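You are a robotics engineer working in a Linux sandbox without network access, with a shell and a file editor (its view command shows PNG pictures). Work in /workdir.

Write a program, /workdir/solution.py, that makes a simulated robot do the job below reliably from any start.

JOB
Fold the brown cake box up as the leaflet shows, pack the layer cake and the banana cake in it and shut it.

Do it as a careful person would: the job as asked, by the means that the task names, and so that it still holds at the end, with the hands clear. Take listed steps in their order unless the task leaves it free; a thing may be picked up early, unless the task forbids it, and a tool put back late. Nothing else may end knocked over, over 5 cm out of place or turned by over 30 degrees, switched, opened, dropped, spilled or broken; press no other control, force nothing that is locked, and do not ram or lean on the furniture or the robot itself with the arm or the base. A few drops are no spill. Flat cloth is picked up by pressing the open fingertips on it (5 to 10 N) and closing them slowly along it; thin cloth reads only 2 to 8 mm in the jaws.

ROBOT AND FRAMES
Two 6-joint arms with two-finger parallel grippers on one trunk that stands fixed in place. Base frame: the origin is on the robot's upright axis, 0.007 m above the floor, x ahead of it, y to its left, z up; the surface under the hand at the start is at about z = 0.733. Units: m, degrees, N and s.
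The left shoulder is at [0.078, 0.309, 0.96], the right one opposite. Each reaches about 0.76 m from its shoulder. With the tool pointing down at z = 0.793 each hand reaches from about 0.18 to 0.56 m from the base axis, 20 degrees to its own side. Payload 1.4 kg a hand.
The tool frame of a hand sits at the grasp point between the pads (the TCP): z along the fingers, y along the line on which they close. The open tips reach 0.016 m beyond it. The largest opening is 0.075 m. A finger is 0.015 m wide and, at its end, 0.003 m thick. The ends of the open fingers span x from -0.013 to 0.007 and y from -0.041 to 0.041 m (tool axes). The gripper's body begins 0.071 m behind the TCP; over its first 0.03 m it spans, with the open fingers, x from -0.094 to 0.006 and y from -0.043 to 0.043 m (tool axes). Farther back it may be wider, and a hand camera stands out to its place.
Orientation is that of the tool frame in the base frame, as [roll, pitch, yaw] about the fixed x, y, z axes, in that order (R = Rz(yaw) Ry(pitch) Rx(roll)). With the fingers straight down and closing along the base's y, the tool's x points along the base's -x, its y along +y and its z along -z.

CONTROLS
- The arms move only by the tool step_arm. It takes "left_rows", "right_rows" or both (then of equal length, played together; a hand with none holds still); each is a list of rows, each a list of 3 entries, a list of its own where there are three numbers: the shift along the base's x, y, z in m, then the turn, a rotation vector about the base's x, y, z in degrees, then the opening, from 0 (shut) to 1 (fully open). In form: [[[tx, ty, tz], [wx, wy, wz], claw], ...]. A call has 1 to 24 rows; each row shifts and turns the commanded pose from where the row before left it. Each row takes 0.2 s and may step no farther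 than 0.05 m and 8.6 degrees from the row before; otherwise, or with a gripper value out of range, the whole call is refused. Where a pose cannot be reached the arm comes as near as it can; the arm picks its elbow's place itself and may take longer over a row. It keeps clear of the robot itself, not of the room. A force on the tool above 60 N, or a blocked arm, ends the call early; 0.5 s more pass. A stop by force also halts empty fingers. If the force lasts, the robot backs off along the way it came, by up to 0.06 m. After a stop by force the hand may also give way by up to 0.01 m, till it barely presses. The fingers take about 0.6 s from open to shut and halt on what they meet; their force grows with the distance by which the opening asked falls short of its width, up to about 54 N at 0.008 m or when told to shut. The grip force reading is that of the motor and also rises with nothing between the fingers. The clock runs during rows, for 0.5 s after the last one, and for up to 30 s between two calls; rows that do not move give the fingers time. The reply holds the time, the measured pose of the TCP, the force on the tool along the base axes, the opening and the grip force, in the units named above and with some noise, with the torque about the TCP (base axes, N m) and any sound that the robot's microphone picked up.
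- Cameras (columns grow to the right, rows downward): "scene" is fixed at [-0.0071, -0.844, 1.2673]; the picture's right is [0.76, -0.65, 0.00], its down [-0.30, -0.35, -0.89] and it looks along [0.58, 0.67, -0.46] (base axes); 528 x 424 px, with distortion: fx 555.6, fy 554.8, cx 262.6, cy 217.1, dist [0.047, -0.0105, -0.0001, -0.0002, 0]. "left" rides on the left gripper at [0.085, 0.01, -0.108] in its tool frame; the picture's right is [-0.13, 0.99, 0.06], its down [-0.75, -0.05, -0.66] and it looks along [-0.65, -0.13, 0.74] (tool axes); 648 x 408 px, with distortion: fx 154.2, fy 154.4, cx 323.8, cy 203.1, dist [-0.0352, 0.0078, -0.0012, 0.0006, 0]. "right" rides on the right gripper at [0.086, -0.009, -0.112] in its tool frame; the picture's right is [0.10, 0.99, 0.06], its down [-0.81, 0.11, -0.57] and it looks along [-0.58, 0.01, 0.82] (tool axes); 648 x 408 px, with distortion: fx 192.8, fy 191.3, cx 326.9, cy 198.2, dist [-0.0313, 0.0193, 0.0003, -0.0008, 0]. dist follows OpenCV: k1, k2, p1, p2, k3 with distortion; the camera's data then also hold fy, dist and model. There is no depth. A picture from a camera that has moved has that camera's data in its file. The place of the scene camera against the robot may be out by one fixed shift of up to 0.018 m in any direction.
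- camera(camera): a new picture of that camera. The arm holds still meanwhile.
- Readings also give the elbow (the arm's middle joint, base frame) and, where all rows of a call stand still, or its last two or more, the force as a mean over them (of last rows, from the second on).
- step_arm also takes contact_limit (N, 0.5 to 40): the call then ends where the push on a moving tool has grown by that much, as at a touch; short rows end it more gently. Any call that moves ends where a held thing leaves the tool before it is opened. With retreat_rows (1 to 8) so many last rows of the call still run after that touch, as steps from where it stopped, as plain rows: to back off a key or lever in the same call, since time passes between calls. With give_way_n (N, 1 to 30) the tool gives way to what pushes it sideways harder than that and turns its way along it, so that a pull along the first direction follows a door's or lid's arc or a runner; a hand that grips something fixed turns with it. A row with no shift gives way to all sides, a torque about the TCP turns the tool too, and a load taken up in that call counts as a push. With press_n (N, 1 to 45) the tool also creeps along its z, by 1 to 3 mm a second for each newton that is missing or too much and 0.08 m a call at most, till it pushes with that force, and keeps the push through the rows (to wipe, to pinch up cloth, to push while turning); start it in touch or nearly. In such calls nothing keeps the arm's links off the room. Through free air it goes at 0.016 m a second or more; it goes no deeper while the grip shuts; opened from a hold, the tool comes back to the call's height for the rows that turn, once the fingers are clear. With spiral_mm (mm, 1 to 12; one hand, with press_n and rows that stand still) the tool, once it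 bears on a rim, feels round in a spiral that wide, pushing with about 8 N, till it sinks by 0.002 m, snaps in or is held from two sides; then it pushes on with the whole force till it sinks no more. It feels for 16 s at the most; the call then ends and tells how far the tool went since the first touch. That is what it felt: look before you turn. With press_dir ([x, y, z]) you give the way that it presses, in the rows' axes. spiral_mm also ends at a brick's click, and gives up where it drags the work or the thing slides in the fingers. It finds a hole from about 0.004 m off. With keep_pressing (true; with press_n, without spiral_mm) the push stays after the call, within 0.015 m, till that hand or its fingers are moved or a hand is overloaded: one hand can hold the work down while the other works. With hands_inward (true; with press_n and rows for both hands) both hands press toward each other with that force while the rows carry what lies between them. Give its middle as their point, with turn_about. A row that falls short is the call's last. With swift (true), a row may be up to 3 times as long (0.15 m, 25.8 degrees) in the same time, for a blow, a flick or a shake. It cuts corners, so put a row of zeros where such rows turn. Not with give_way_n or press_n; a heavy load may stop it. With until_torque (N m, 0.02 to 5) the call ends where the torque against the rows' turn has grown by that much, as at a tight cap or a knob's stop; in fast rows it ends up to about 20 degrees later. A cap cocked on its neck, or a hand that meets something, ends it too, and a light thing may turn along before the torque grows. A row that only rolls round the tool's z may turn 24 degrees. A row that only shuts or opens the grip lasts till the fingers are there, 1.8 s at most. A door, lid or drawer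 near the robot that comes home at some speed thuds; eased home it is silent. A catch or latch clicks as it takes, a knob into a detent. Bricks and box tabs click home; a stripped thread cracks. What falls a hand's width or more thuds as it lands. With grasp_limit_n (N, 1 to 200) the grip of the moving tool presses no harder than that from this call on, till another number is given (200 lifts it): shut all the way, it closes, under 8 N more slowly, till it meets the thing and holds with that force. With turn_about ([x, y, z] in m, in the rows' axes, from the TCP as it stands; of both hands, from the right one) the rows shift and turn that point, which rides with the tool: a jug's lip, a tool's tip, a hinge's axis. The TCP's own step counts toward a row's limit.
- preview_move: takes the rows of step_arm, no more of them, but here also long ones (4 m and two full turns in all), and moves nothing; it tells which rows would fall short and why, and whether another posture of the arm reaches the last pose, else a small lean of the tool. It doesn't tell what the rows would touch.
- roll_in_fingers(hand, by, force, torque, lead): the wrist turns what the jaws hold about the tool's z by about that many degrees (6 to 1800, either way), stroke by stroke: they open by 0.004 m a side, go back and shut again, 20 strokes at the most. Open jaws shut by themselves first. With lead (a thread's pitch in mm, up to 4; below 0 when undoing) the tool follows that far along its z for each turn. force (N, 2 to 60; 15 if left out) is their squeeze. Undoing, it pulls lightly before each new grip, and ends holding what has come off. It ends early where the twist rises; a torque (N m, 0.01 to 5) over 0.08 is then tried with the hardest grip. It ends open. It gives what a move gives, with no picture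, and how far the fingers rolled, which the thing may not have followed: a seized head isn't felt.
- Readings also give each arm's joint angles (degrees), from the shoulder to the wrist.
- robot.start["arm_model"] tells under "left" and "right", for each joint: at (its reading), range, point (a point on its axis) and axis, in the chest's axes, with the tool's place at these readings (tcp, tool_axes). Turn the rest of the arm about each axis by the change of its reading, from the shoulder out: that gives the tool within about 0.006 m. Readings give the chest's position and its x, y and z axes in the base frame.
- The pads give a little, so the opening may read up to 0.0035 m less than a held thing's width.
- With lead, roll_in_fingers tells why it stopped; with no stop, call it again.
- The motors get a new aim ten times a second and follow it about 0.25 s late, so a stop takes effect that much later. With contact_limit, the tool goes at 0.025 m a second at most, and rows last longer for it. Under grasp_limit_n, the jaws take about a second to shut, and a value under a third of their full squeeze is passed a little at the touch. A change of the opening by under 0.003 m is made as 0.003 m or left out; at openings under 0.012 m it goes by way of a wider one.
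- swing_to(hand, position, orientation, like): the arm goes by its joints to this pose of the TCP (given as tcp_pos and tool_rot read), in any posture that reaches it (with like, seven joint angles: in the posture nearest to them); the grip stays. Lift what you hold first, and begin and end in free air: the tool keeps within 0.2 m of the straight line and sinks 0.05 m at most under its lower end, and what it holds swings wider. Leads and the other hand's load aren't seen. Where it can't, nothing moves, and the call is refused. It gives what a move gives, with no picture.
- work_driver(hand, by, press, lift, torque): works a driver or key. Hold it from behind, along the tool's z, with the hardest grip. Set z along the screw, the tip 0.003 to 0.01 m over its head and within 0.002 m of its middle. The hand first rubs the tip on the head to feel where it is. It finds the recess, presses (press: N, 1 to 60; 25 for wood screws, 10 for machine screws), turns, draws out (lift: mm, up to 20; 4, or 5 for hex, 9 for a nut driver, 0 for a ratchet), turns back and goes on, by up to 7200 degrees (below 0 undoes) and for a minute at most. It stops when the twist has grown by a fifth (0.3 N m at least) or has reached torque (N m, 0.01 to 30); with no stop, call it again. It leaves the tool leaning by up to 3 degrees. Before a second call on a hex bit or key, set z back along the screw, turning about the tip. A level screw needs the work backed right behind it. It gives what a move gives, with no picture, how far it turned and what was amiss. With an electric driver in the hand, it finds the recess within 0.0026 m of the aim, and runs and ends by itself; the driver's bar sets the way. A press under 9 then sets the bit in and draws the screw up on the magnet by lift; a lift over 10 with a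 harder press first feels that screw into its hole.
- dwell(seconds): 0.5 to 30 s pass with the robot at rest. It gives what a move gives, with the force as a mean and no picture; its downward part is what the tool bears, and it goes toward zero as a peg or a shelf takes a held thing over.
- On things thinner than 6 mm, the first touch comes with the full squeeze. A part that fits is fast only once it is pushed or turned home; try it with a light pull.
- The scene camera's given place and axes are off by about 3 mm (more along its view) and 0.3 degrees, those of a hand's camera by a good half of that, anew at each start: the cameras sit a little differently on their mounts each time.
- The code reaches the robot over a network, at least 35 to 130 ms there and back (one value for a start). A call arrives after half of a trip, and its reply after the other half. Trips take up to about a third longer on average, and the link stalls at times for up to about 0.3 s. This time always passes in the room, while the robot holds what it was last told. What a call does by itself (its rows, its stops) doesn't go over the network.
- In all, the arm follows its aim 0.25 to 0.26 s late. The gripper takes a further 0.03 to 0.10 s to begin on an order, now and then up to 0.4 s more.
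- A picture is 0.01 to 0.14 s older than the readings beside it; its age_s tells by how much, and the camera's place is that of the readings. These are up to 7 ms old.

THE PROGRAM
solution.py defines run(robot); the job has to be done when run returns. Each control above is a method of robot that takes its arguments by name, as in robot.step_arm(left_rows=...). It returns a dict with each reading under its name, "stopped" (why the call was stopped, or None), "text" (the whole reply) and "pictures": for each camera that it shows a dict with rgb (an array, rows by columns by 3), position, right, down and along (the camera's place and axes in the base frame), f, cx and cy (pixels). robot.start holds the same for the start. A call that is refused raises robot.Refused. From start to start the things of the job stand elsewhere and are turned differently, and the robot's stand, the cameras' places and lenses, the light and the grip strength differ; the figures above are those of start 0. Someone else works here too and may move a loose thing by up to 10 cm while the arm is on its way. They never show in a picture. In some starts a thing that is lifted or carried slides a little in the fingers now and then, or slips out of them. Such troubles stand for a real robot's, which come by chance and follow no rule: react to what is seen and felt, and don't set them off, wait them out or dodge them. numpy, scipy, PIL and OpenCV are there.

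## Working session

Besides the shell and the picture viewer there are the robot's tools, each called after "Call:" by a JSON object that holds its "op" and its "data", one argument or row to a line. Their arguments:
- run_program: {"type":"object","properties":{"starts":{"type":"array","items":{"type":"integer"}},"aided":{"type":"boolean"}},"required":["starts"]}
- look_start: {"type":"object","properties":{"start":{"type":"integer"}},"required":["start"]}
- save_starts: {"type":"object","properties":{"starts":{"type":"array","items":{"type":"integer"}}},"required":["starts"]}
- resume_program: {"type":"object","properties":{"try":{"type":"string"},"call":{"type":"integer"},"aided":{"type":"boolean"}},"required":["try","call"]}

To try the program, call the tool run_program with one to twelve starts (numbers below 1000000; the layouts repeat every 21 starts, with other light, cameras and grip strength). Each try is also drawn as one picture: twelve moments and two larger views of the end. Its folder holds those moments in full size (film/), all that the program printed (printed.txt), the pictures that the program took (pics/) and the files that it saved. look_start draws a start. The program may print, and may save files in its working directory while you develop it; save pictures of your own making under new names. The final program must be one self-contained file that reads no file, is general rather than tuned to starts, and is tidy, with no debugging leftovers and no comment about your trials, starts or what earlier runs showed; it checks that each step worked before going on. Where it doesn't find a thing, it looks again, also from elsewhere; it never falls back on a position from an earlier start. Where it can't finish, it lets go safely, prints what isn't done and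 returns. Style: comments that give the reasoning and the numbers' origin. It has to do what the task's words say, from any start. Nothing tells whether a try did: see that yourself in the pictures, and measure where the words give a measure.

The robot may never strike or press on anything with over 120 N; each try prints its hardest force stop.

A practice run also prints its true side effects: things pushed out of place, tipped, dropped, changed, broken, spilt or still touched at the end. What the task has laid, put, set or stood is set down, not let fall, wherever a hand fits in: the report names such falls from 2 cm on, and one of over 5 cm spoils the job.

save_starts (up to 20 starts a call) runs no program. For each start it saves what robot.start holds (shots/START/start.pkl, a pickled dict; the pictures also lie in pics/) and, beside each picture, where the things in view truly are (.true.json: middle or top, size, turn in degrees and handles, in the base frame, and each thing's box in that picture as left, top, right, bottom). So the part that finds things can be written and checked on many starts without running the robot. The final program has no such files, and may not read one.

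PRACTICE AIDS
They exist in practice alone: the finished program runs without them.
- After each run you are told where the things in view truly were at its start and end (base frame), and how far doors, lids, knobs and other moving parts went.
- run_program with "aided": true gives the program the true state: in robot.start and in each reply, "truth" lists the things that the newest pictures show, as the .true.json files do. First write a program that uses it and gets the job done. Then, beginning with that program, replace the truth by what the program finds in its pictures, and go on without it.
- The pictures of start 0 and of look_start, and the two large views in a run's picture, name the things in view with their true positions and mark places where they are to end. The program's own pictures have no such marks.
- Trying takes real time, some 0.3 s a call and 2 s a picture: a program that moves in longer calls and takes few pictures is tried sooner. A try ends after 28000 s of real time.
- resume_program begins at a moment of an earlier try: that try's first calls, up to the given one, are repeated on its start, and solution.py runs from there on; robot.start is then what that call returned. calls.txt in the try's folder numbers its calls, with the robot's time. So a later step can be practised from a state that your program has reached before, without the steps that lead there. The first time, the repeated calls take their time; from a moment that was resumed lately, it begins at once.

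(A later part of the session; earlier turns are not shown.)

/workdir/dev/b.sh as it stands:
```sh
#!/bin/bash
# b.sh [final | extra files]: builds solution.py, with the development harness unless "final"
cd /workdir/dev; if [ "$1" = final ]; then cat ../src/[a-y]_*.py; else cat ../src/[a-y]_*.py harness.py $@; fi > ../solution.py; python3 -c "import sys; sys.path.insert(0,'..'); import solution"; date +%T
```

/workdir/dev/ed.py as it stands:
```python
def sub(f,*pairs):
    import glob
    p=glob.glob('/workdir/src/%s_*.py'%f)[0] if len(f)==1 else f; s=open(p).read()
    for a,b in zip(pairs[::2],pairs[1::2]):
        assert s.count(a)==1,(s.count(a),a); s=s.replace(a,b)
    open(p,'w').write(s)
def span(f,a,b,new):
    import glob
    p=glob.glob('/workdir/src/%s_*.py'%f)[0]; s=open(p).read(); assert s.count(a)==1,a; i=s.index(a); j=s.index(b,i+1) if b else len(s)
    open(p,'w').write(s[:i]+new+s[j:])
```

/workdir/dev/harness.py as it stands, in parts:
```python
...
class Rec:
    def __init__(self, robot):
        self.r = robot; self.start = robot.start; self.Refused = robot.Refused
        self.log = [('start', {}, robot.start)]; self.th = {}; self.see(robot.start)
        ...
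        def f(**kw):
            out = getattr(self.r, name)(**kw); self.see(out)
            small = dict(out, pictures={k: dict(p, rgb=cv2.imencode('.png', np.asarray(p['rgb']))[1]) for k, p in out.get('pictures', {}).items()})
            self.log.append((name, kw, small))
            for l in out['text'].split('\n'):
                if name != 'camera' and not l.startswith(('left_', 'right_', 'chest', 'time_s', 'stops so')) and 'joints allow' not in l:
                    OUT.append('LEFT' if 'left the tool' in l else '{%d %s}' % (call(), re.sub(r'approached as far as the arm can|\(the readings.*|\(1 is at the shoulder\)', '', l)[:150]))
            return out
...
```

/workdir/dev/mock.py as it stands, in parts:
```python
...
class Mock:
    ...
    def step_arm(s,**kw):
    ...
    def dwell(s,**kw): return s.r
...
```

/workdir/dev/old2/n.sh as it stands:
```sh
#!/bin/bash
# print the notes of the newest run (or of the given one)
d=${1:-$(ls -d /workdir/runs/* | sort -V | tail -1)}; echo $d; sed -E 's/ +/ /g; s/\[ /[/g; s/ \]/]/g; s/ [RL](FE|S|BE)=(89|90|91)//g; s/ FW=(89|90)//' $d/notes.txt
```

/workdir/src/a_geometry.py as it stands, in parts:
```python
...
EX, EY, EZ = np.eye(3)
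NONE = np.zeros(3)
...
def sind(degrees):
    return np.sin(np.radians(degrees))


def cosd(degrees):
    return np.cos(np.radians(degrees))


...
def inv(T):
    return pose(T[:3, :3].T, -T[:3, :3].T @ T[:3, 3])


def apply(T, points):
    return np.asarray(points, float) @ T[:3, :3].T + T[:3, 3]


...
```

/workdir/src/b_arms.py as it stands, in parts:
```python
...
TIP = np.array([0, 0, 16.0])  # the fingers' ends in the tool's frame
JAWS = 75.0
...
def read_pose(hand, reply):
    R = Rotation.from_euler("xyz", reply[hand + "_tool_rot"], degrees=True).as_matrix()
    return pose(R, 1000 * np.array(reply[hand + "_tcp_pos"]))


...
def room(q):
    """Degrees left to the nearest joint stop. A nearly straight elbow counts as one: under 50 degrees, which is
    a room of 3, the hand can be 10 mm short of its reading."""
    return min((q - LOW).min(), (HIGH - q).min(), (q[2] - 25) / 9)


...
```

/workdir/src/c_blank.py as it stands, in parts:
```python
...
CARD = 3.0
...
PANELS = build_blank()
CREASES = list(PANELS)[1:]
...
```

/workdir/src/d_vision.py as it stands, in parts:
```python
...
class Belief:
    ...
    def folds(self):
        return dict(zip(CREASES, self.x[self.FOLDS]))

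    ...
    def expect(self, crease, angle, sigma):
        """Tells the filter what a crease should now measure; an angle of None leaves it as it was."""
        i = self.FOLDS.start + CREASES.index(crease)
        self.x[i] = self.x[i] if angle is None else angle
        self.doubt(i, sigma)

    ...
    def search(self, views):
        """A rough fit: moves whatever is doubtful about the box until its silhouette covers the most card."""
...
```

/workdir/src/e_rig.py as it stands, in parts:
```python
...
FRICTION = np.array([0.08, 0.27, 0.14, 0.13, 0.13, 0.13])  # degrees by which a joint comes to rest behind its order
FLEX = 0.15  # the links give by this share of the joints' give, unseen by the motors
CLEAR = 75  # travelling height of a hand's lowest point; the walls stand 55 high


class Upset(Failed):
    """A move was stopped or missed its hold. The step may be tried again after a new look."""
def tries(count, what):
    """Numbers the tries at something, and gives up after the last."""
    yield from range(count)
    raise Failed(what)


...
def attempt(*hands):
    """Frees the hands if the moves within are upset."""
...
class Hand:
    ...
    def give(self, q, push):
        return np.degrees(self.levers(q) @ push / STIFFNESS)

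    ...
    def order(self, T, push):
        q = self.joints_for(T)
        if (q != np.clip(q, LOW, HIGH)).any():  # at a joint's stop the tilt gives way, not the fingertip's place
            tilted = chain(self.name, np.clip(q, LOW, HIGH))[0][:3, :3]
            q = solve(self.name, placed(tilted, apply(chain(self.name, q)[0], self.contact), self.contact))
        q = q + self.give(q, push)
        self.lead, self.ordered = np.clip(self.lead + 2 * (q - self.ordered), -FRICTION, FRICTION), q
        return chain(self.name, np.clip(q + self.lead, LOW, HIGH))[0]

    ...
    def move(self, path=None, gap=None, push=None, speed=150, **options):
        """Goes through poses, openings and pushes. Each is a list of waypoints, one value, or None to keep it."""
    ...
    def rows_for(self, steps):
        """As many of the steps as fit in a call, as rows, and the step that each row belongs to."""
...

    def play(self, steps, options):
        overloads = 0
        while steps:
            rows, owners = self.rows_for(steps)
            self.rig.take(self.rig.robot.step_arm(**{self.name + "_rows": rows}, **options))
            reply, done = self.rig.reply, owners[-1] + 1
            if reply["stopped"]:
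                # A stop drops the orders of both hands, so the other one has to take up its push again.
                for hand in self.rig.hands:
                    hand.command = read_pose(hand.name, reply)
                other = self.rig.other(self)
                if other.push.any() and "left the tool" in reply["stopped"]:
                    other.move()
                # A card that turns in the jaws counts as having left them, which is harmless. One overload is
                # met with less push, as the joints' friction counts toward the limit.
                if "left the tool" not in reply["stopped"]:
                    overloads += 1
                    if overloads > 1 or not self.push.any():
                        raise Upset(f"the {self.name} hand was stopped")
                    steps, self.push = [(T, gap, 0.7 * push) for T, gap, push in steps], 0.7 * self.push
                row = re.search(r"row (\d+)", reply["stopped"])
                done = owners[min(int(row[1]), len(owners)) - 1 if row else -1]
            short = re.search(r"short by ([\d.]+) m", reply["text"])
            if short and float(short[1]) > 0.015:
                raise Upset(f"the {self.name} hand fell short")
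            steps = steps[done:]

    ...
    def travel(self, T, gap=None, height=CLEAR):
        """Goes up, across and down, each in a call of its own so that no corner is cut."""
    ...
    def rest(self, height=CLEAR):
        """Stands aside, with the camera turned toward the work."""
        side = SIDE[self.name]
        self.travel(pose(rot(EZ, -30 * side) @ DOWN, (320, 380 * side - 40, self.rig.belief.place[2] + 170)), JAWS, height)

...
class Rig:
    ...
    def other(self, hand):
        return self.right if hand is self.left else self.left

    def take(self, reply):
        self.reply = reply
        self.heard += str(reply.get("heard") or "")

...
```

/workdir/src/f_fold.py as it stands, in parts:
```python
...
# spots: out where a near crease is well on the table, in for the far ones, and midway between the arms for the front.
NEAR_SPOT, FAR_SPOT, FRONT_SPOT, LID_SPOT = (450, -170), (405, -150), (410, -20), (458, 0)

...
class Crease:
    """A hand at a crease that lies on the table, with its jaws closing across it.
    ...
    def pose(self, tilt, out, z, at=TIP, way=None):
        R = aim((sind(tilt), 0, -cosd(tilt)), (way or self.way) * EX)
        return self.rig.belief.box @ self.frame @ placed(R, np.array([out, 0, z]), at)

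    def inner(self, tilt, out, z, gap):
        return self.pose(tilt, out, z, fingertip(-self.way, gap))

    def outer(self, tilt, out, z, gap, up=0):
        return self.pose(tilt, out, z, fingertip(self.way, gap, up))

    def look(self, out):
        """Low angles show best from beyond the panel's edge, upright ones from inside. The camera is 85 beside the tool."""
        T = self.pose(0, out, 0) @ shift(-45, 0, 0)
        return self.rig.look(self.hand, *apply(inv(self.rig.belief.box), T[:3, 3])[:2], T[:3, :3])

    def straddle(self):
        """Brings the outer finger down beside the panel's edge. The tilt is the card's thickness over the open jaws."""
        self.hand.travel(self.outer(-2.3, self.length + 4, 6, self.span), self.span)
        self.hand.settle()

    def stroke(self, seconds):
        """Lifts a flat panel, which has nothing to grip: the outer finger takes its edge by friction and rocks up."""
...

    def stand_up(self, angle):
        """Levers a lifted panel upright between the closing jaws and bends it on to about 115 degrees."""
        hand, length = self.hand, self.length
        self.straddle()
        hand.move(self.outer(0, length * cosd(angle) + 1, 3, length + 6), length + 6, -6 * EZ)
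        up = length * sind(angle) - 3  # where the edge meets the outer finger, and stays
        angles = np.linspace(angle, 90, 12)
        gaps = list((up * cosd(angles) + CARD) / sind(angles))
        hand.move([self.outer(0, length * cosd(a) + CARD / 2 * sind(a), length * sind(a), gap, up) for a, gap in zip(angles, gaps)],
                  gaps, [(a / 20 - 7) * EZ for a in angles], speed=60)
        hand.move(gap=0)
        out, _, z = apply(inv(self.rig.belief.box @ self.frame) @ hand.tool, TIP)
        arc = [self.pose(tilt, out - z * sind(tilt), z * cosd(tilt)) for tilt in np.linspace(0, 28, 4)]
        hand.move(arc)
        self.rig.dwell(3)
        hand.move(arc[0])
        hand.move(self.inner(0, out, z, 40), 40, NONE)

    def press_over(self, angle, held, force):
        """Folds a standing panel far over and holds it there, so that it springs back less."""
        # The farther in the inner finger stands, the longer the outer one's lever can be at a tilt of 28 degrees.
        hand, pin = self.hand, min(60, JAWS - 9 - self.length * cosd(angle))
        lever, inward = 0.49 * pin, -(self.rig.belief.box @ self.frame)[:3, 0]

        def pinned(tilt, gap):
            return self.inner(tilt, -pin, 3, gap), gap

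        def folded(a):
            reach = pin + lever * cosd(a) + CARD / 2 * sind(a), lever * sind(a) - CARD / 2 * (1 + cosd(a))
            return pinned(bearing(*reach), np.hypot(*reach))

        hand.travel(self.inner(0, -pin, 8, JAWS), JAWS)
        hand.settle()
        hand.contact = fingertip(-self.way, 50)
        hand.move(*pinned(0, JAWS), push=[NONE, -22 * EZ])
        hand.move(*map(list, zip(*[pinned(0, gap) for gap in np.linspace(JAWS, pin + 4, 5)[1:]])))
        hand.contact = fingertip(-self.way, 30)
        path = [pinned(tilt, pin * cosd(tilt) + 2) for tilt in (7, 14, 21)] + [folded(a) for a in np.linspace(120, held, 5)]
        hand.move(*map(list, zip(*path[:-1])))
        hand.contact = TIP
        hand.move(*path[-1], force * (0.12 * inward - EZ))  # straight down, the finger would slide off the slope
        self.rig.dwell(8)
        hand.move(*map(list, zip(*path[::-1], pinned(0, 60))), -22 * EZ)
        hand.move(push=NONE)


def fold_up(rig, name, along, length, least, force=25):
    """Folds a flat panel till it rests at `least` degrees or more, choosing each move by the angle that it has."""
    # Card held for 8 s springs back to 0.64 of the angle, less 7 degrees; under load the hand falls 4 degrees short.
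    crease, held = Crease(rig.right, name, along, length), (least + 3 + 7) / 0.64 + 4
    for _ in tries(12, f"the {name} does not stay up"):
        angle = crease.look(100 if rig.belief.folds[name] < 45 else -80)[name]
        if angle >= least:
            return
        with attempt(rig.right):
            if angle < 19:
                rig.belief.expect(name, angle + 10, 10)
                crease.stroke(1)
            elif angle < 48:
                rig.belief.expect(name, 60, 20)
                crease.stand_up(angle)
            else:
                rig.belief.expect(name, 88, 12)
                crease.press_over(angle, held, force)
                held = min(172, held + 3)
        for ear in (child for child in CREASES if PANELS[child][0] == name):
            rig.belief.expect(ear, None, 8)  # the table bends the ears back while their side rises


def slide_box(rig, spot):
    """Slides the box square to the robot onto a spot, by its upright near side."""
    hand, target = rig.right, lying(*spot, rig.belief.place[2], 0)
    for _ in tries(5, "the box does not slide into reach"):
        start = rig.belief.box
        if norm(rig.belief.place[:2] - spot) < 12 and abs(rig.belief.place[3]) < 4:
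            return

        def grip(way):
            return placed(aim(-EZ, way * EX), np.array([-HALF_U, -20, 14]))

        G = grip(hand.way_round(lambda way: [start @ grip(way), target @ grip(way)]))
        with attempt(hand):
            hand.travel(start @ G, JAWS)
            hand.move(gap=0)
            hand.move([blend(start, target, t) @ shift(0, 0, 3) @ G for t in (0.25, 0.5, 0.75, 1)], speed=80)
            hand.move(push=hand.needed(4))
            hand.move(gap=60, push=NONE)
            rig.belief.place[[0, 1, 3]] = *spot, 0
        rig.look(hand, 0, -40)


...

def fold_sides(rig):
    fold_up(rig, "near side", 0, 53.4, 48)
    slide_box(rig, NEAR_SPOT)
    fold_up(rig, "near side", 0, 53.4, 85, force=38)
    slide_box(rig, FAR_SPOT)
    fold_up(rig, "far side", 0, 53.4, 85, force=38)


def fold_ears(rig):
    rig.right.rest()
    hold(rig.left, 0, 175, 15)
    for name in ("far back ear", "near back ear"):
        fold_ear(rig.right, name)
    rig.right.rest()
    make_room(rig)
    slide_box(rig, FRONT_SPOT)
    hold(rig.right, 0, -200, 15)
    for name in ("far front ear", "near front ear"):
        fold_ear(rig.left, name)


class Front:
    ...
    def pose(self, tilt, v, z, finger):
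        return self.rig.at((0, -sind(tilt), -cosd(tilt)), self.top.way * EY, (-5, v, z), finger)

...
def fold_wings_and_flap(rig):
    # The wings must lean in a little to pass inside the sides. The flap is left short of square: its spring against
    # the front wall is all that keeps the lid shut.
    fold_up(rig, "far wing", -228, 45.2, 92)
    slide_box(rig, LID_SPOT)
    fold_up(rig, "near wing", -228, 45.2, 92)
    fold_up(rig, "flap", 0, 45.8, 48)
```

```bash
cd /workdir; cat dev/harness.py dev/ck.py dev/s.py dev/n.sh dev/ed.py; sed -n 58,68p src/f_fold.py; cat dev/mock.py; ls runs 2>/dev/null | tail -12; ls
```

```text
import pickle, traceback, time, sys, base64, zlib
TK = {'near side':'right side','far side':'left side','near front ear':'right front ear','far front ear':'left front ear','near back ear':'right back ear','far back ear':'left back ear',
      'front':'front wall','top':'wall top','inner':'inner wall','back':'back wall','lid':'lid','near wing':'right lid wing','far wing':'left lid wing','flap':'lid flap'}
SH = {k: ''.join(w[0] for w in k.split()) if ' ' in k else k[:2].upper() for k in TK}
class Rec:
    def __init__(self, robot):
        self.r = robot; self.start = robot.start; self.Refused = robot.Refused
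        self.log = [('start', {}, robot.start)]; self.th = {}; self.see(robot.start)
    def see(self, out):
        self.now = {x['name'].replace('brown cake box ', ''): x for x in out.get('truth', [])}; self.th.update(self.now)
    def __getattr__(self, name):
        def f(**kw):
            out = getattr(self.r, name)(**kw); self.see(out)
            small = dict(out, pictures={k: dict(p, rgb=cv2.imencode('.png', np.asarray(p['rgb']))[1]) for k, p in out.get('pictures', {}).items()})
            self.log.append((name, kw, small))
            for l in out['text'].split('\n'):
                if name != 'camera' and not l.startswith(('left_', 'right_', 'chest', 'time_s', 'stops so')) and 'joints allow' not in l:
                    OUT.append('LEFT' if 'left the tool' in l else '{%d %s}' % (call(), re.sub(r'approached as far as the arm can|\(the readings.*|\(1 is at the shoulder\)', '', l)[:150]))
            return out
        return f
NOTES, OUT, STATES, LOOKS, FIRST, BLOB, REC, RIG, OFF, SHOWN, STEP, LAST, MOCK = [], [], {}, {}, 0, None, None, None, np.zeros(4), {}, 0, 99, False
def call(): return FIRST + len(REC.log) - 1
def f0(a): return ','.join('%.0f' % (x + 0.0) for x in np.round(np.ravel(a)) + 0.0)
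def note(*a):
    NOTES.append('[%d] ' % call() + ' '.join(map(str, (*OUT, *a)))); OUT.clear()
def tplace(th):
    b = th['brown cake box']; yaw = (b['yaw'] + 360) % 360 - 180
    return np.r_[np.array(b['centre']) * 1000, yaw]
def tnow(k): return REC.th.get(TK[k], {}).get('now', 0)
def changes():
    o = ['%s=%.0f' % (SH[k], tnow(k)) for k in TK if abs(tnow(k) - SHOWN.get(k, 0)) > 2.5 and not SHOWN.update({k: tnow(k)})]
    b = REC.th.get('brown cake box')
    if b and (abs(tplace(REC.th) - SHOWN.get('box', 0)) > (6, 6, 3, 3)).any(): SHOWN['box'] = tplace(REC.th); o.append('box' + f0(SHOWN['box']) + (' t%d' % b['tilt'] if b['tilt'] else ''))
    for n in CAKES:
        c = REC.th.get(n)
        if c and abs(np.r_[np.array(c['centre']) * 1000, c['tilt']] - SHOWN.get(n, 0)).max() > 4: SHOWN[n] = np.r_[np.array(c['centre']) * 1000, c['tilt']]; o.append(n[:3] + f0(SHOWN[n]))
    return ' '.join(o)
def save():
    STATES[call()] = pickle.dumps(dict(step=STEP, off=OFF, shown=SHOWN, x=RIG.belief.x, cov=RIG.belief.cov, heard=RIG.heard, cakes={k: c.numbers for k, c in RIG.cakes.items()},
                                       hands=[{k: v for k, v in vars(h).items() if k != 'rig'} for h in RIG.hands]))
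def wrap(owner, name, before=None, after=None):
    get, put = (owner.__getitem__, owner.__setitem__) if isinstance(owner, dict) else (lambda n: getattr(owner, n), lambda n, v: setattr(owner, n, v))
    f = get(name)
    def g(*a, **k):
        if before: before(*a, **k)
        try: r = f(*a, **k)
        except Upset as e:
            if not hasattr(e, 'told'): e.told = 1; OUT.append('UPSET(%s %s@%d)' % (e, name, call()))
            raise
        if after: after(r, *a, **k)
        return r
    put(name, g)
def after_track(ok, rig, views):
    e = f0((rig.belief.place - tplace(REC.th) - OFF)[[0, 1, 3]]) if REC.th else f0(rig.belief.place[[0, 1, 3]])
    prior = dict(zip(CREASES, np.sqrt(np.diag(LOOKS[call()][1]))[54:]))
    bad = ['%s~%.0f' % (SH[k], a) for k, a in rig.belief.folds.items() if (abs(a - tnow(k)) > 2.5 or not REC.th) and prior[k] > 2.5]
    OUT.append('<%d %s%s %s>' % (call(), '' if ok else 'FAIL ', f0(100 * np.array(SHARES)), ' '.join([e] + bad)))
SHARES = []
def before_track(rig, views): SHARES.clear(); LOOKS[call()] = (rig.belief.x.copy(), rig.belief.cov.copy())
def order_check(r, h, T, push):
    q = h.ordered; m = min((q - LOW).min(), (HIGH - q).min()); short = norm(chain(h.name, solve(h.name, inv(RIG.belief.correction(h.name, q)) @ T))[0][:3, 3] - (inv(RIG.belief.correction(h.name, q)) @ T)[:3, 3])
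    if m < -2 or short > 2:
        w = [f.name for f in traceback.extract_stack() if f.name not in ('g', 'order_check', 'rows_for', 'play', 'move', 'settle')][-2:]
        k = 'LIMIT(%s J%d' % ('/'.join(w), 1 + np.minimum(q - LOW, HIGH - q).argmin()); v = max(-m, short)
        old = [o for o in OUT if str(o).startswith(k)]
        for o in old: v = max(v, float(o.split()[-1][:-1])); OUT.remove(o)
        OUT.append('%s %.0f)' % (k, v))
def instrument():
    G = globals()
    wrap(Belief, 'fitted', None, lambda r, *a, **k: SHARES.extend(r[1]))
    wrap(Rig, 'track', before_track, after_track); wrap(Rig, 'look', lambda *a, **k: save()); wrap(Hand, 'order', None, order_check); wrap(Hand, 'play')
    wrap(Rig, 'dwell', None, lambda r, rig, s: s > 2 and REC.th and OUT.append('(%s)' % changes()))
    for o, names in ((Crease, 'stroke stand_up press_over'), (Front, 'swing_up push_up roll_in'),
                     (G, 'hold carry_cake hold_front lift_by_flap stand_back_wall push_lid tuck_flap press_home')):
        for n in names.split(): wrap(o, n, None, lambda r, *a, n=n, **k: OUT.append('%s: %s' % (n, changes())))
    for n in 'fold_up fold_ear slide_box'.split(): wrap(G, n, None, lambda r, *a, n=n, **k: note(changes()))
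    def cal(r, rig):
        if REC.th: OFF[:] = rig.belief.place - tplace(REC.th)
        OUT.append('cal %s off %s' % (f0(100 * np.array(SHARES[-14:])), f0(OFF)))
    wrap(G, 'calibrate', lambda rig: SHARES.clear(), cal)
    def cakefit(r, *a, **k):
        if sys._getframe(2).f_code.co_name == '<genexpr>': return
        c, q = r; t = REC.th.get(c.name); OUT.append('<%d %s q%.0f %s>' % (call(), c.name[:3], 100 * q, f0(np.r_[c.numbers[:2] - OFF[:2] - 1000 * np.array(t['centre'][:2]), (c.numbers[3] - t['yaw'] + 90) % 180 - 90]) if t else f0(c.numbers)))
    wrap(G, 'fit_cake', None, cakefit)
    wrap(G, 'find_cake', lambda *a: LOOKS.update({call(): (RIG.belief.x.copy(), RIG.belief.cov.copy())}), lambda r, b, v, n, l: r is None and OUT.append('<%d no %s>' % (call(), n[:3])))
    def made(r, rig, robot):
        global RIG; RIG = rig
        if BLOB:
            rig.belief = Belief(ST['x'], ST['cov']); rig.heard = ST['heard']; rig.cakes = {k: Cake(k, *c) for k, c in ST['cakes'].items()}
            for h, v in zip(rig.hands, ST['hands']): vars(h).update(v)
    wrap(Rig, '__init__', None, made)
    def step(i, name, f):
        def g(rig):
            global STEP; STEP = i; save()
            try: f(rig)
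            except Failed as e: note('FAILED', e, changes()); raise
            note(changes(), '#%d done' % i)
        return name, g
    STEPS[:] = [step(i, *s) for i, s in enumerate(STEPS) if STEP <= i <= LAST]
real_run = run
def run(robot):
    global REC, ST, STEP
    REC = Rec(robot)
    if BLOB: ST = pickle.loads(zlib.decompress(base64.b64decode(BLOB))); STEP = ST['step']; OFF[:] = ST['off']; SHOWN.update(ST['shown'])
    instrument()
    try: real_run(REC)
    except Exception:
        e = sys.exc_info(); note('EXC', repr(e[1]), ' < '.join('%s:%d' % (f.name, f.lineno) for f in traceback.extract_tb(e[2])[:0:-1] if f.name != 'g')); print(NOTES[-1][-300:])
    finally:
        note('END', changes(), 'cpu %.0f' % time.process_time())
        if not MOCK: pickle.dump([None] * FIRST + REC.log, open('log.pkl', 'wb')); pickle.dump((STATES, LOOKS), open('states.pkl', 'wb'))
        open('notes.txt', 'w').write('\n'.join(NOTES) + '\n')
"""ck.py RUN CALL [LAST]: writes ckpt.py with the program's last saved state up to that call."""
import sys,glob,pickle,base64,zlib
d=glob.glob('/workdir/runs/%s*'%sys.argv[1])[0]; S=pickle.load(open(d+'/states.pkl','rb'))[0]; c=max(k for k in S if k<=int(sys.argv[2])); print(d,c,'step',pickle.loads(S[c])['step'])
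open('/workdir/dev/ckpt.py','w').write('FIRST = %d\nLAST = %s\nBLOB = %r\n'%(c,(sys.argv+['99'])[3],base64.b64encode(zlib.compress(S[c]))))
"""s.py RUN...: what was unusual in these runs, in short"""
import sys,glob,re
for d in [d for r in sys.argv[1:] for d in sorted(glob.glob('/workdir/runs/%s*'%r))]:
    t=re.sub(r'\s+',' ',open(d+'/notes.txt').read()); o=[]
    for m in re.finditer(r'cal [\d,]* off \S+|UPSET\(.*?\)|LIMIT\(.*?\)|\{.*?\}|<.*?>|FAILED.{0,45}|EXC.{0,200}|(stroke|stand_up|press_over|roll_in|push_up|tuck_flap|lift_by_flap|carry_cake): ((?:\w+=-?\d+ |\w{3}\d+,\S+ )*)',t):
        s=m[0]
        if s[0]=='<':
            w=s[1:-1].split()
            if w[1]=='no' or w[1]=='FAIL': o.append(s); continue
            if w[1] in('lay','ban'):
                if 0<int(w[2][1:])<50: o.append(s)
                continue
            sh=list(map(int,w[1].split(','))); e=[abs(int(x)) for x in w[2].split(',')]
            if len(sh)>2 or sh[0]<75 or 4<max(e)<200: o.append(s)
        elif s[0]=='{': o.append('click' if 'click, click' in s else s[:110])
        elif s.startswith('cal'): o.append('cal%d %s'%(min(map(int,s.split()[1].split(','))),s.split()[3]))
        elif m[1]: a=re.search(r'=(-?\d+)',m[2]); o.append({'stroke':'s','stand_up':'U','press_over':'P'}[m[1]]+(a[1] if a else '-') if m[1] in('stroke','stand_up','press_over') else m[1][:4]+':'+m[2].strip())
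    end=dict(re.findall(r'(\w+)=(-?\d+)',t))
    print('==',d.split('/')[-1],*o,'|',re.findall(r'#\d',t)[-1:],*['%s%s'%kv for kv in end.items()])
#!/bin/bash
# n.sh RUN...: the notes of these runs
for r in "$@"; do d=$(ls -d /workdir/runs/$r*); echo "== ${d##*/}"; sed -E 's/ +/ /g' $d/notes.txt; done
def sub(f,*pairs):
    import glob
    p=glob.glob('/workdir/src/%s_*.py'%f)[0] if len(f)==1 else f; s=open(p).read()
    for a,b in zip(pairs[::2],pairs[1::2]):
        assert s.count(a)==1,(s.count(a),a); s=s.replace(a,b)
    open(p,'w').write(s)
def span(f,a,b,new):
    import glob
    p=glob.glob('/workdir/src/%s_*.py'%f)[0]; s=open(p).read(); assert s.count(a)==1,a; i=s.index(a); j=s.index(b,i+1) if b else len(s)
    open(p,'w').write(s[:i]+new+s[j:])
    """

    def __init__(self, hand, name, along, length):
        self.hand, self.rig, self.name, self.length = hand, hand.rig, name, length
        _, at, axis, _ = PANELS[name]
        self.frame = pose(np.column_stack([np.cross(EZ, axis), -axis, EZ]), at + np.abs(axis) * along)
        self.way = hand.way_round(lambda way: [self.pose(tilt, 0, 0, TIP, way) for tilt in (0, 28)])
        self.span = min(JAWS, length + 22)

    def pose(self, tilt, out, z, at=TIP, way=None):
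        R = aim((sind(tilt), 0, -cosd(tilt)), (way or self.way) * EX)
"""Kinematics-only stand-in for the robot and its vision, to catch unreachable poses and typos before a real try."""
import sys,os; sys.path.insert(0,'/workdir'); sys.path.insert(0,'/workdir/dev')
from common import *
import solution as S
n=int(sys.argv[1]); th=truth(n)
class Mock:
    class Refused(Exception): pass
    def __init__(s):
        s.start=start(n); s.T={h:S.read_pose(h,s.start) for h in S.SIDE}; s.r=dict(s.start,text='time_s',heard='click',stopped=None,pictures={}); s.lim=200
    def step_arm(s,**kw):
        r=dict(s.r); s.lim=kw.get('grasp_limit_n',s.lim)
        for h in S.SIDE:
            for t,w,g in kw.get(h+'_rows',[]):
                assert np.linalg.norm(t)<=.05 and np.linalg.norm(w)<=8.6
                s.T[h]=S.pose(S.rot(w,np.linalg.norm(w))@s.T[h][:3,:3],s.T[h][:3,3]+1000*np.array(t)); r[h+'_grip_width']=max(g*0.075,.044 if s.lim==3 else .002)
            q=S.solve(h,s.T[h])-getattr(S.RIG,h).lead; k=-S.SIDE[h]; M=S.chain(h,q-getattr(S.RIG,h).give(q,getattr(S.RIG,h).push))[0]
            r[h+'_joint angles']=[k*q[0],q[1],0,q[2],q[3],90+k*q[4],k*q[5]]; r[h+'_tcp_pos']=M[:3,3]/1000
            r[h+'_tool_rot']=S.Rotation.from_matrix(M[:3,:3]).as_euler('xyz',degrees=True)
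        s.r=r; return r
    def dwell(s,**kw): return s.r
    def camera(s,camera): return {'pictures':{},'text':'','stopped':None}
c,R=boxframe(th)
def blank(v): b=S.Belief(); b.place[:]=*c*1000,S.bearing(*R[:2,0]); return b
S.find_blank=blank; S.Rig.view=lambda s,n:s.robot.camera(camera=n)
def fitted(b,v,r=0):
    b=S.Belief(b.x,b.cov); f=b.x[54:]; f[f==88]=95
    for i in range(54,68): b.doubt(i,.1)
    return b,[1]*len(v)
S.Belief.fitted=fitted
S.find_cake=lambda b,v,k,l:S.RIG.cakes.get(k) or S.Cake(k,*np.array(th[k]['centre'][:2])*1000,b.place[2]-1.5,th[k]['yaw'],th[k]['size'][0]/.00124)
S.fit_cake=lambda b,v,c,*a:(S.RIG.cakes[c.name],1)
S.bare_table=lambda *a:S.GRID[...,1]<330
S.Belief.camera=lambda b,v:S.RIG.left.tool@S.shift(85,0,-108)
S.after_track=lambda *a:0
S.MOCK=True; os.chdir('/tmp'); S.run(Mock()); import re
t=' '.join(S.NOTES); print(n,len(S.REC.log),sum(x[0]=='camera' for x in S.REC.log),t.count('carry_cake:'),*dict.fromkeys(re.findall(r'LIMIT\(.*?\)|UPSET\(.*?\)|cpu \d+',t)),*re.findall(r'<\d+ (\w+ )q100 (\d+,-?\d+)',t) if len(sys.argv)>2 else '')
047_start0
047_start1
047_start2
047_start3
047_start4
047_start6
048_start0
049_start4
050_start1
050_start4
050_start5
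050_start7
dev
pics
runs
shots
solution.py
src
start0
```

```bash
cd /workdir/dev; cat tr.py; ./n.sh 047_start4 | tail -4 | cut -c1-900; ./n.sh 045_start7 | tail -3 | cut -c1-600
```

```text
"""tr.py RUN hand a b key...: the fingertips in the box's frame (by the calibration and the true box), with forces"""
from ld import *
run,h,a,b=sys.argv[1:5]; L=load(run); S,K=pickle.load(open(rundir(run)+'/states.pkl','rb')); a,b=int(a),int(b)
c=min(k for k in S if k>=a) if max(S)>=a else max(S); st=pickle.loads(S[c]); B=Belief(st['x'],st['cov']); look=max([k for k in K if k<=c]+[min(S)])
th={}; ref=None
for i,x in enumerate(L[:b]):
    if not x: continue
    n,k,r=x; th.update({x['name'].replace('brown cake box ',''):x for x in r.get('truth',[])})
    if i==min(look,a) and th: ref=tplace(th)
    if i<a or h+'_grip_width' not in r: continue
    d=tplace(th)-ref if th else np.zeros(4); q=read_joints(h,r); F=np.array(r[h+'_wrist_force']); T,pts,ax=chain(h,q)
    give=np.degrees(np.cross(ax,apply(T,TIP)-pts)@-F/STIFFNESS); box=lying(*(B.place+d*[1,1,0,1]))
    T=inv(box)@B.correction(h,q,slack=-FLEX*give)@read_pose(h,r); w=r[h+'_grip_width']*1e3; rows=k.get(h+'_rows'); f=lambda v:','.join('%d'%x for x in np.round(v))
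    print(i,'%d g%.0f'%(len(rows),rows[-1][2]*75) if rows else n[:2],'w%.0f %.0fN'%(w,r[h+'_grip_force']),f(apply(T,fingertip(1,w))),f(apply(T,fingertip(-1,w))),'F',f(-F@box[:3,:3]),'|',*['%.0f'%th[TK[x]]['now'] for x in sys.argv[5:] if th],'d'+f(d) if abs(d).max()>1.5 else '','STOP' if r['stopped'] else '')
[741] <719 71,94 -1,2,0> <719 lay q0 -117,-260,7> <726 lay q87 2,-4,-1> {736 left hand out of reach, : row 1 (row 1: the arm can't take that pose from this posture; short by 0.0 m and 3.0 degrees)} carry_cake: BA=41 lay451,-21,766,0 <741 79,92 0,2,0> <741 lay q84 3,1,1> #7 done
[769] <744 68,92 1,3,0> <744 ban q0 -13,-384,48> <752 ban q93 1,2,0> carry_cake: ban451,42,766,0 <769 71,94 0,2,0> <769 ban q69 3,-2,0> #8 done
[895] <772 63,95 0,2,0> hold_front: IN=88 push_lid: BA=90 LI=19 () stand_back_wall: push_lid: TO=91 LI=60 tuck_flap: BA=87 LI=67 box454,19,749,0 ban452,47,766,0 (nbe=100 fbe=97 BA=56 LI=63 FL=172 box475,79,749,-6 lay469,43,766,0 ban474,105,766,0) press_home: nbe=90 fbe=90 BA=66 LI=33 box447,127,766,-8 t8 lay441,93,787,8 ban448,154,780,8 <831 68,79 0,-24,0 BA~114 LI~37 FL~70> push_lid: BA=38 LI=41 FL=104 box453,98,749,-4 lay445,63,766,0 ban450,125,766,0 () stand_back_wall: push_lid: BA=29 LI=51 FL=110 tuck_flap: BA=0 LI=30 nw=100 FL=99 box471,142,749,-5 lay462,105,766,0 ban468,168,766,0 () press_home: <886 FAIL 36,62,35,35,59,47,64 -12,30,0 BA~90 LI~90 FL~90> <889 FAIL 48,51,36,50,47,36,51 -12,30,0 BA~90 LI~90 FL~90> <892 FAIL 53,55,51,53,53,51,51 -12,30,0 BA~90 LI~90 FL~90> <895 FAIL 58,52,56,59,64,60,55 -12,30,0 BA~90 LI~90 FL~90> FAILED the box does not look as it should BA=4 LI=22 nw=
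[905] LIMIT(rest/travel J4 15) END LI=27 FL=84 box463,63,749,-5 lay454,31,766,0 ban460,90,766,0 cpu 32
[687] <645 93,85 13,-2,0> <645 ban q0 -4,-22,-83> <652 ban q93 10,-3,-1> carry_cake: ban487,27,764,0 <667 91,99 13,-2,0> <667 ban q16 13,5,5> <671 no ban> <673 no ban> <676 no ban> <681 ban q15 467,235,-19> UPSET( carry_cake@681) <687 91,98 13,-2,-1> <687 ban q27 14,0,-1> #8 done
[751] <690 94,98 11,-3,0> hold_front: push_lid: BA=90 LI=17 () stand_back_wall: push_lid: LI=57 tuck_flap: BA=87 LI=81 FL=93 lay484,-35,764,0 ban494,26,764,0 (LI=94 FL=86) press_home: <751 88,100 4,-2,0 LI~90 FL~81> #9 done
[754] END cpu 13
```

```bash
cd /workdir/dev; export OMP_NUM_THREADS=1; python3 tr.py 047_start4 left 796 823 back lid flap front top inner "near wing" "far wing" | awk 'NR%2==1 || NR>22'; python3 tr.py 045_start7 left 714 748 back lid flap front "near wing" "far wing"| awk 'NR%2==1 || NR>24'
```

```text
796 st w65 0N 1,80,117 1,15,115 F 8,-5,0 | 90 59 66 90 91 88 93 97  
798 st w65 0N 8,76,119 8,11,117 F 2,-1,-1 | 90 59 66 90 91 88 93 97  
800 st w62 0N 13,70,116 13,8,119 F -3,2,-1 | 90 60 72 90 91 88 93 97  
802 st w55 0N 11,64,114 11,9,121 F -2,0,0 | 90 59 86 90 91 88 93 97  
804 st w49 0N 11,57,114 11,9,123 F -2,-1,-2 | 90 58 98 90 91 88 93 97  
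806 st w45 1N 10,51,113 10,7,124 F -1,0,-2 | 89 57 108 90 91 88 93 97  
808 st w45 1N 7,51,112 8,7,123 F 1,-2,-1 | 89 57 110 90 91 88 93 97  
810 st w45 1N 13,53,95 13,11,111 F -3,0,-1 | 89 63 113 90 91 88 93 97  
812 st w45 1N 12,56,81 12,16,101 F -1,-1,-1 | 89 68 114 90 91 88 93 97  
814 st w47 1N 13,58,70 13,18,95 F -1,0,0 | 89 71 113 90 91 88 93 97  
816 st w48 2N 13,60,62 12,21,89 F 1,-1,-1 | 90 73 113 90 91 88 93 97  
818 st w51 1N 13,63,53 12,22,83 F 1,-1,-2 | 90 77 108 90 91 88 93 97  
819 4 g75 w75 0N 4,90,71 4,27,111 F 1,0,1 | 87 67 66 90 91 88 93 97 d0,5,0,1 
820 2 g0 w44 51N 6,5,152 5,-35,172 F 0,1,-3 | 80 37 105 90 91 88 93 97 d2,17,0,-4 
821 2 g0 w44 50N 11,-7,147 10,-44,171 F -1,0,-17 | 62 60 107 90 91 88 93 97 d4,18,0,-4 
822 3 g0 w44 48N 5,-8,144 4,-44,170 F 7,-1,-23 | 62 60 108 90 91 88 92 97 d4,18,0,-4 
714 8 g65 w65 0N -3,81,142 -4,17,139 F 9,-6,2 | 90 57 66 90 96 98 d1,-3,0,0 
716 st w64 0N 8,75,120 8,11,119 F 1,1,-1 | 90 58 69 90 96 98 d1,-3,0,0 
718 st w65 0N 6,77,119 6,12,117 F 3,-1,0 | 90 58 69 90 96 98 d1,-3,0,0 
720 st w62 0N 4,75,115 4,14,118 F 2,0,0 | 90 59 73 90 96 98 d1,-3,0,0 
722 st w55 0N 5,70,113 5,15,119 F 0,-1,-1 | 88 60 84 90 96 98 d1,-3,0,0 
724 st w48 1N 1,61,111 2,14,119 F 2,-1,0 | 88 60 98 90 96 98 d1,-3,0,0 
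726 st w44 1N 5,56,112 5,12,122 F 0,0,-1 | 87 61 106 90 96 98 d1,-3,0,0 
728 st w44 1N 2,52,112 3,9,122 F 3,-2,-2 | 85 62 108 90 96 98 d4,-2,0,-1 
730 st w44 1N 6,58,92 7,16,107 F 0,-1,-1 | 85 70 110 90 96 98 d5,-2,0,-1 
732 st w48 1N 5,62,78 7,19,99 F 0,-1,-1 | 86 75 108 90 96 98 d6,-2,0,-2 
734 st w48 1N 6,66,68 7,25,92 F -1,-1,-1 | 86 78 107 90 96 98 d6,-3,0,-2 
736 st w48 1N 4,67,62 5,27,88 F 1,-1,-2 | 86 80 106 90 96 98 d6,-3,0,-2 
738 st w51 1N 3,68,53 4,27,83 F 2,-1,-2 | 87 83 103 90 96 98 d7,-3,0,-2 
739 4 g75 w75 0N -15,98,67 -12,34,106 F 7,-2,1 | 87 81 93 90 96 98 d7,-2,0,-2 
740 2 g0 w0 36N -14,30,132 -14,30,132 F 6,-4,1 | 87 81 93 90 96 98 d7,-2,0,-2 
741 2 g0 w0 37N -4,39,85 -4,39,85 F -2,0,-2 | 87 82 93 90 96 98 d7,-2,0,-2 
742 2 g0 w0 36N -6,42,67 -6,42,67 F -1,0,0 | 87 89 90 90 95 97 d7,-2,0,-2 
743 1 g0 w0 36N -13,45,52 -13,45,52 F 4,-3,-1 | 88 94 86 90 95 97 d7,-2,0,-2 
744 1 g0 w0 36N -7,42,56 -7,42,56 F -1,0,-1 | 88 94 86 90 95 97 d7,-2,0,-2 
745 1 g0 w0 36N -8,42,55 -8,42,55 F 0,0,-2 | 88 94 86 90 95 97 d7,-2,0,-2 
746 dw w0 36N -8,42,55 -8,42,55 F 0,-1,-2 | 88 94 86 90 95 97 d7,-2,0,-2 
747 4 g0 w0 36N -20,47,159 -20,47,159 F 8,-4,3 | 88 94 86 90 95 97 d7,-2,0,-3 
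```

```bash
cd /workdir/dev; export OMP_NUM_THREADS=1; grep -oh '{[0-9]* [^}]*}' ../runs/04[0-7]*/notes.txt | sed -E 's/[0-9.-]+/N/g' | cut -c1-150 | sort | uniq -c | sort -rn | head -14; python3 s.py 047 | cut -c1-420
```

```text
      7 {N stopped in row N (right hand): the arm was blocked (hand on something outside); the commanded pose is now the measured one}
      5 {N right hand out of reach, : row N (row N: the arm would meet the robot's body; short by N m and N degrees)}
      4 {N heard: click, click}
      3 {N left hand out of reach, : row N (row N: the arm can't take that pose from this posture; short by N m and N degrees)}
      2 {N heard: thud}
      1 {N stopped in row N (left hand): the arm was blocked (arm near the other arm); the commanded pose is now the measured one}
      1 {N left hand out of reach, : row N (row N: the arm would meet the other arm; short by N m and N degrees)}
      1 {N left hand out of reach, : row N (row N: the arm is stretched; short by N m and N degrees)}
      1 {N heard: crack}
== 047_start0 cal80 -3,-1,4,-1 carr:lay620,137,750,0 {66 heard: crack} carr:ban600,240,750,0 s15 s25 U66 P84 P87 s13 s21 U63 <230 68,92 1,2,0 fbe~-3> {237 stopped in row 7 (right hand): the arm was blocked (hand on something outside); the commanded pose is now P77 <245 68,95 4,2,0 fbe~-6> {254 stopped in row 7 (right hand): the arm was blocked (hand on something outside); the commanded pose is now P83 <262 68,92 2,3,
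== 047_start1 cal91 -1,2,0,0 <39 no ban> carr:lay601,187,764,0 <66 no ban> carr:ban603,293,764,0 s16 s27 <118 97,89 10,10,0 ns~8 nbe~-3> s12 s20 <145 97,94 5,7,-1 ns~4 nfe~5> s31 <159 86,95 11,12,-1 ns~8 nfe~7> s13 s20 <187 94,95 5,6,0 ns~4 nfe~5> s26 <201 96,94 11,11,0 ns~3> s13 s20 <228 94,94 8,9,0 ns~3 nfe~9> s11 s19 | ['#1'] ns19
== 047_start2 cal79 2,0,1,0 carr:lay635,122,757,0 carr:ban593,248,757,0 s- s- s- s- s- s- s- s- s3 s- s- s- | ['#1'] ns3
== 047_start3 cal79 5,4,1,0 carr:lay597,170,759,0 carr:ban588,302,759,0 s16 s26 U64 P85 s18 s28 U66 {218 stopped in row 7 (right hand): the arm was blocked (hand on something outside); the commanded pose is now P79 <226 68,90 2,0,0> {235 stopped in row 7 (right hand): the arm was blocked (hand on something outside); the commanded pose is now P84 <243 FAIL 21,0,31,58,0,60,0 179,2,178 fs~88 fbe~-2> {244 heard: thud} <2
== 047_start4 cal84 2,0,-2,0 carr:lay600,160,763,0 carr:ban597,295,763,0 s12 s23 U62 P84 P88 s15 s24 U66 {251 stopped in row 7 (right hand): the arm was blocked (hand on something outside); the commanded pose is now P75 {266 stopped in row 7 (right hand): the arm was blocked (hand on something outside); the commanded pose is now P82 {281 right hand out of reach, : row 5 (row 5: the arm would meet the robot's body; sh
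== 047_start6 cal95 -1,-2,0,0 <39 no ban> <41 no ban> <44 no ban> carr:lay603,132,754,0 <67 no lay> <67 no ban> <69 no ban> <72 no ban> <74 no ban> carr: <96 no lay> <96 no ban> <98 no ban> <101 no ban> carr: <123 no lay> <123 no ban> <125 no ban> <128 no ban> carr: <153 no lay> <153 no ban> <155 no ban> <158 no ban> carr:lay608,130,754,0 <184 no lay> <184 no ban> <186 no ban> <189 no ban> carr:lay603,132,754,0 <215 
```

```bash
cd /workdir/dev; cat > /tmp/e1.py <<'EOF'
from ed import *
sub('e', '''FLEX = 0.15  # the links give by this share of the joints' give, unseen by the motors
''', '''FLEX = 0.15  # the links give by this share of the joints' give, unseen by the motors
MOST_GIVE = 24  # degrees; from about 28 on, the robot takes a joint for blocked and backs off
''',
'''        q = q + self.give(q, push)
''', '''        q = q + np.clip(self.give(q, push), -MOST_GIVE, MOST_GIVE)
''')
span('e', '    def play(self, steps, options):', '            short = re.search', '''    def play(self, steps, options):
        while steps:
            rows, owners = self.rows_for(steps)
            self.rig.take(self.rig.robot.step_arm(**{self.name + "_rows": rows}, **options))
            reply, done = self.rig.reply, owners[-1] + 1
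            if reply["stopped"]:
                for hand in self.rig.hands:
                    hand.command = read_pose(hand.name, reply)
                if "left the tool" not in reply["stopped"]:
                    raise Upset(f"the {self.name} hand was stopped")
                # A card that turns in the jaws counts as having left them, which is harmless. But the stop drops
                # the orders of both hands, so the other one has to take up its push again.
                if self.rig.other(self).push.any():
                    self.rig.other(self).move()
                row = re.search(r"row (\\d+)", reply["stopped"])
                done = owners[min(int(row[1]), len(owners)) - 1 if row else -1]
''')
span('f', '    def __init__(self, hand, name, along, length):', '    def pose(self, tilt, out, z, at=TIP', '''    def __init__(self, hand, name, along, length):
        self.hand, self.rig, self.length, self.span = hand, hand.rig, length, min(JAWS, length + 22)
        _, at, axis, _ = PANELS[name]
        self.frame = pose(np.column_stack([np.cross(EZ, axis), -axis, EZ]), at + np.abs(axis) * along)
        self.room, self.way = max((hand.room(*[self.pose(tilt, out, 0, TIP, way) for tilt in (0, 28) for out in (-20, 20)]), way)
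                                  for way in (1, -1))

''')
span('f', '    def stand_up(self, angle):', '    def press_over', '''    def stand_up(self, angle):
        """Levers a lifted panel upright between the closing jaws."""
        hand, length = self.hand, self.length
        self.straddle()
        hand.move(self.outer(0, length * cosd(angle) + 1, 3, length + 6), length + 6, -6 * EZ)
        up = length * sind(angle) - 3  # where the edge meets the outer finger, and stays
        angles = np.linspace(angle, 90, 12)
        gaps = list((up * cosd(angles) + CARD) / sind(angles))
        hand.move([self.outer(0, length * cosd(a) + CARD / 2 * sind(a), length * sind(a), gap, up) for a, gap in zip(angles, gaps)],
                  gaps, [(a / 20 - 7) * EZ for a in angles], speed=60)

    def bend(self, held, seconds):
        """Shuts the jaws on a standing panel and turns it about its crease."""
        hand = self.hand
        hand.move(gap=0)
        out, _, z = apply(inv(self.rig.belief.box @ self.frame) @ hand.tool, TIP)
        arc = [self.pose(tilt, out - z * sind(tilt), z * cosd(tilt)) for tilt in np.linspace(0, held - 90, int(held - 80) // 9)]
        hand.move(arc, push=-2.5 * EZ)  # enough to keep the crease on the table
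        self.rig.dwell(seconds)
        hand.move(arc[-2::-1])
        hand.move(self.inner(0, out, z, 40), 40, NONE)

''')
span('f', 'def fold_up(', 'def slide_box', '''def fold_up(rig, name, places, length, least, force=25):
    """Folds a flat panel till it rests at `least` degrees or more, choosing each move by the angle that it has."""
    # Card held for 8 s springs back to 0.64 of the angle, less 7 degrees; under load the hand falls 4 degrees short.
    hand, held = rig.right, (least + 2 + 7) / 0.64 + 4

    def handiest():
        return max((Crease(hand, name, along, length) for along in places), key=lambda crease: min(crease.room, 3.5))

    for _ in tries(12, f"the {name} does not stay up"):
        angle = handiest().look(100 if rig.belief.folds[name] < 45 else -80)[name]
        if angle >= least:
            return
        crease = handiest()
        with attempt(hand):
            if angle < 19:
                rig.belief.expect(name, angle + 10, 10)
                crease.stroke(1)
            elif angle < 48:
                rig.belief.expect(name, 60, 20)
                crease.stand_up(angle)
                crease.bend(118, 3)
            elif held < 156 and hand.room(crease.pose(held - 90, -20, 10)) > 3:  # farther over, the hand meets the base
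                rig.belief.expect(name, 86, 12)
                hand.travel(crease.pose(0, 0, 24), JAWS)
                crease.bend(held, 8)
                held += 2
            else:
                rig.belief.expect(name, 88, 12)
                held = min(172, held + 3)
                crease.press_over(angle, held, force)
        for ear in (child for child in CREASES if PANELS[child][0] == name):
            rig.belief.expect(ear, None, 8)  # the table bends the ears back while their side rises


''')
span('f', 'def fold_sides(rig):', 'def fold_ears', '''def fold_sides(rig):
    """The near side is finished last: while it still leans out, the hand that bends the far one has room above it."""
    side = (0, -55, 55), 53.4
    fold_up(rig, "near side", *side, 48)
    slide_box(rig, FAR_SPOT)
    fold_up(rig, "far side", *side, 84)
    slide_box(rig, NEAR_SPOT)
    fold_up(rig, "near side", *side, 85, force=38)


''')
sub('f', '''def fold_ears(rig):
    rig.right.rest()''', '''def fold_ears(rig):
    slide_box(rig, FAR_SPOT)
    rig.right.rest()''', '(405, -150)', '(418, -230)',
'''    fold_up(rig, "far wing", -228, 45.2, 92)
    slide_box(rig, LID_SPOT)
    fold_up(rig, "near wing", -228, 45.2, 92)
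    fold_up(rig, "flap", 0, 45.8, 48)''', '''    for end, spot in (("far", FRONT_SPOT), ("near", LID_SPOT)):
        rig.belief.expect(end + " side", None, 3)
        rig.look(rig.right, 0, -40)
        slide_box(rig, spot)
        fold_up(rig, end + " wing", [-228], 45.2, max(92, rig.belief.folds[end + " side"] + 3))
    fold_up(rig, "flap", [0], 45.8, 48)''')
sub('/workdir/dev/harness.py', "'stroke stand_up press_over'", "'stroke bend press_over'")
sub('/workdir/dev/s.py', "(stroke|stand_up|", "(stroke|bend|", "'stand_up':'U'", "'bend':'U'", "('stroke','stand_up',", "('stroke','bend',")
sub('/workdir/dev/mock.py', "f[f==88]=95", "f[f==88]=95; f[[6,10]]=np.minimum(f[[6,10]],87)")
EOF
PYTHONPATH=. python3 /tmp/e1.py; ./b.sh; export OMP_NUM_THREADS=1; for i in 0 2; do python3 mock.py $i & done; wait; ./n.sh 047_start6 | cut -c1-700 | head -3; python3 pic.py 047_start6 39l 41l 44l 46l
```

```text
14:12:01
The box is folded, packed and shut.
2 684 128 4 cpu 8
The box is folded, packed and shut.
0 685 128 4 cpu 9
== 047_start6
[35] cal 99,95,99,97,96,96,100,97,99,96,100,99,99,97 off -1,-2,0,0 box479,-88,739,51 lay589,227,754,0 ban517,452,754,0 #0 done
[238] <39 no ban> <41 no ban> <44 no ban> <50 lay q84 0,-2,0> carry_cake: lay603,132,754,0 <67 no lay> <67 no ban> <69 no ban> <72 no ban> <74 no ban> <79 lay q91 2,-2,0> carry_cake: <96 no lay> <96 no ban> <98 no ban> <101 no ban> <106 lay q92 2,-2,0> carry_cake: <123 no lay> <123 no ban> <125 no ban> <128 no ban> <134 lay q92 1,-2,1> carry_cake: <153 no lay> <153 no ban> <155 no ban> <158 no ban> <163 lay q88 1,-3,0> carry_cake: lay608,130,754,0 <184 no lay> <184 no ban> <186 no ban> <189 no ban> <194 lay q93 2,-3,1> carry_cake: lay603,132,754,0 <215 no lay> <215 no ban> <217 no ban> <220 no ban> <225 lay q91 1,-2,1> carry_cake: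 FAILED the cakes do not stay out of the way 
```

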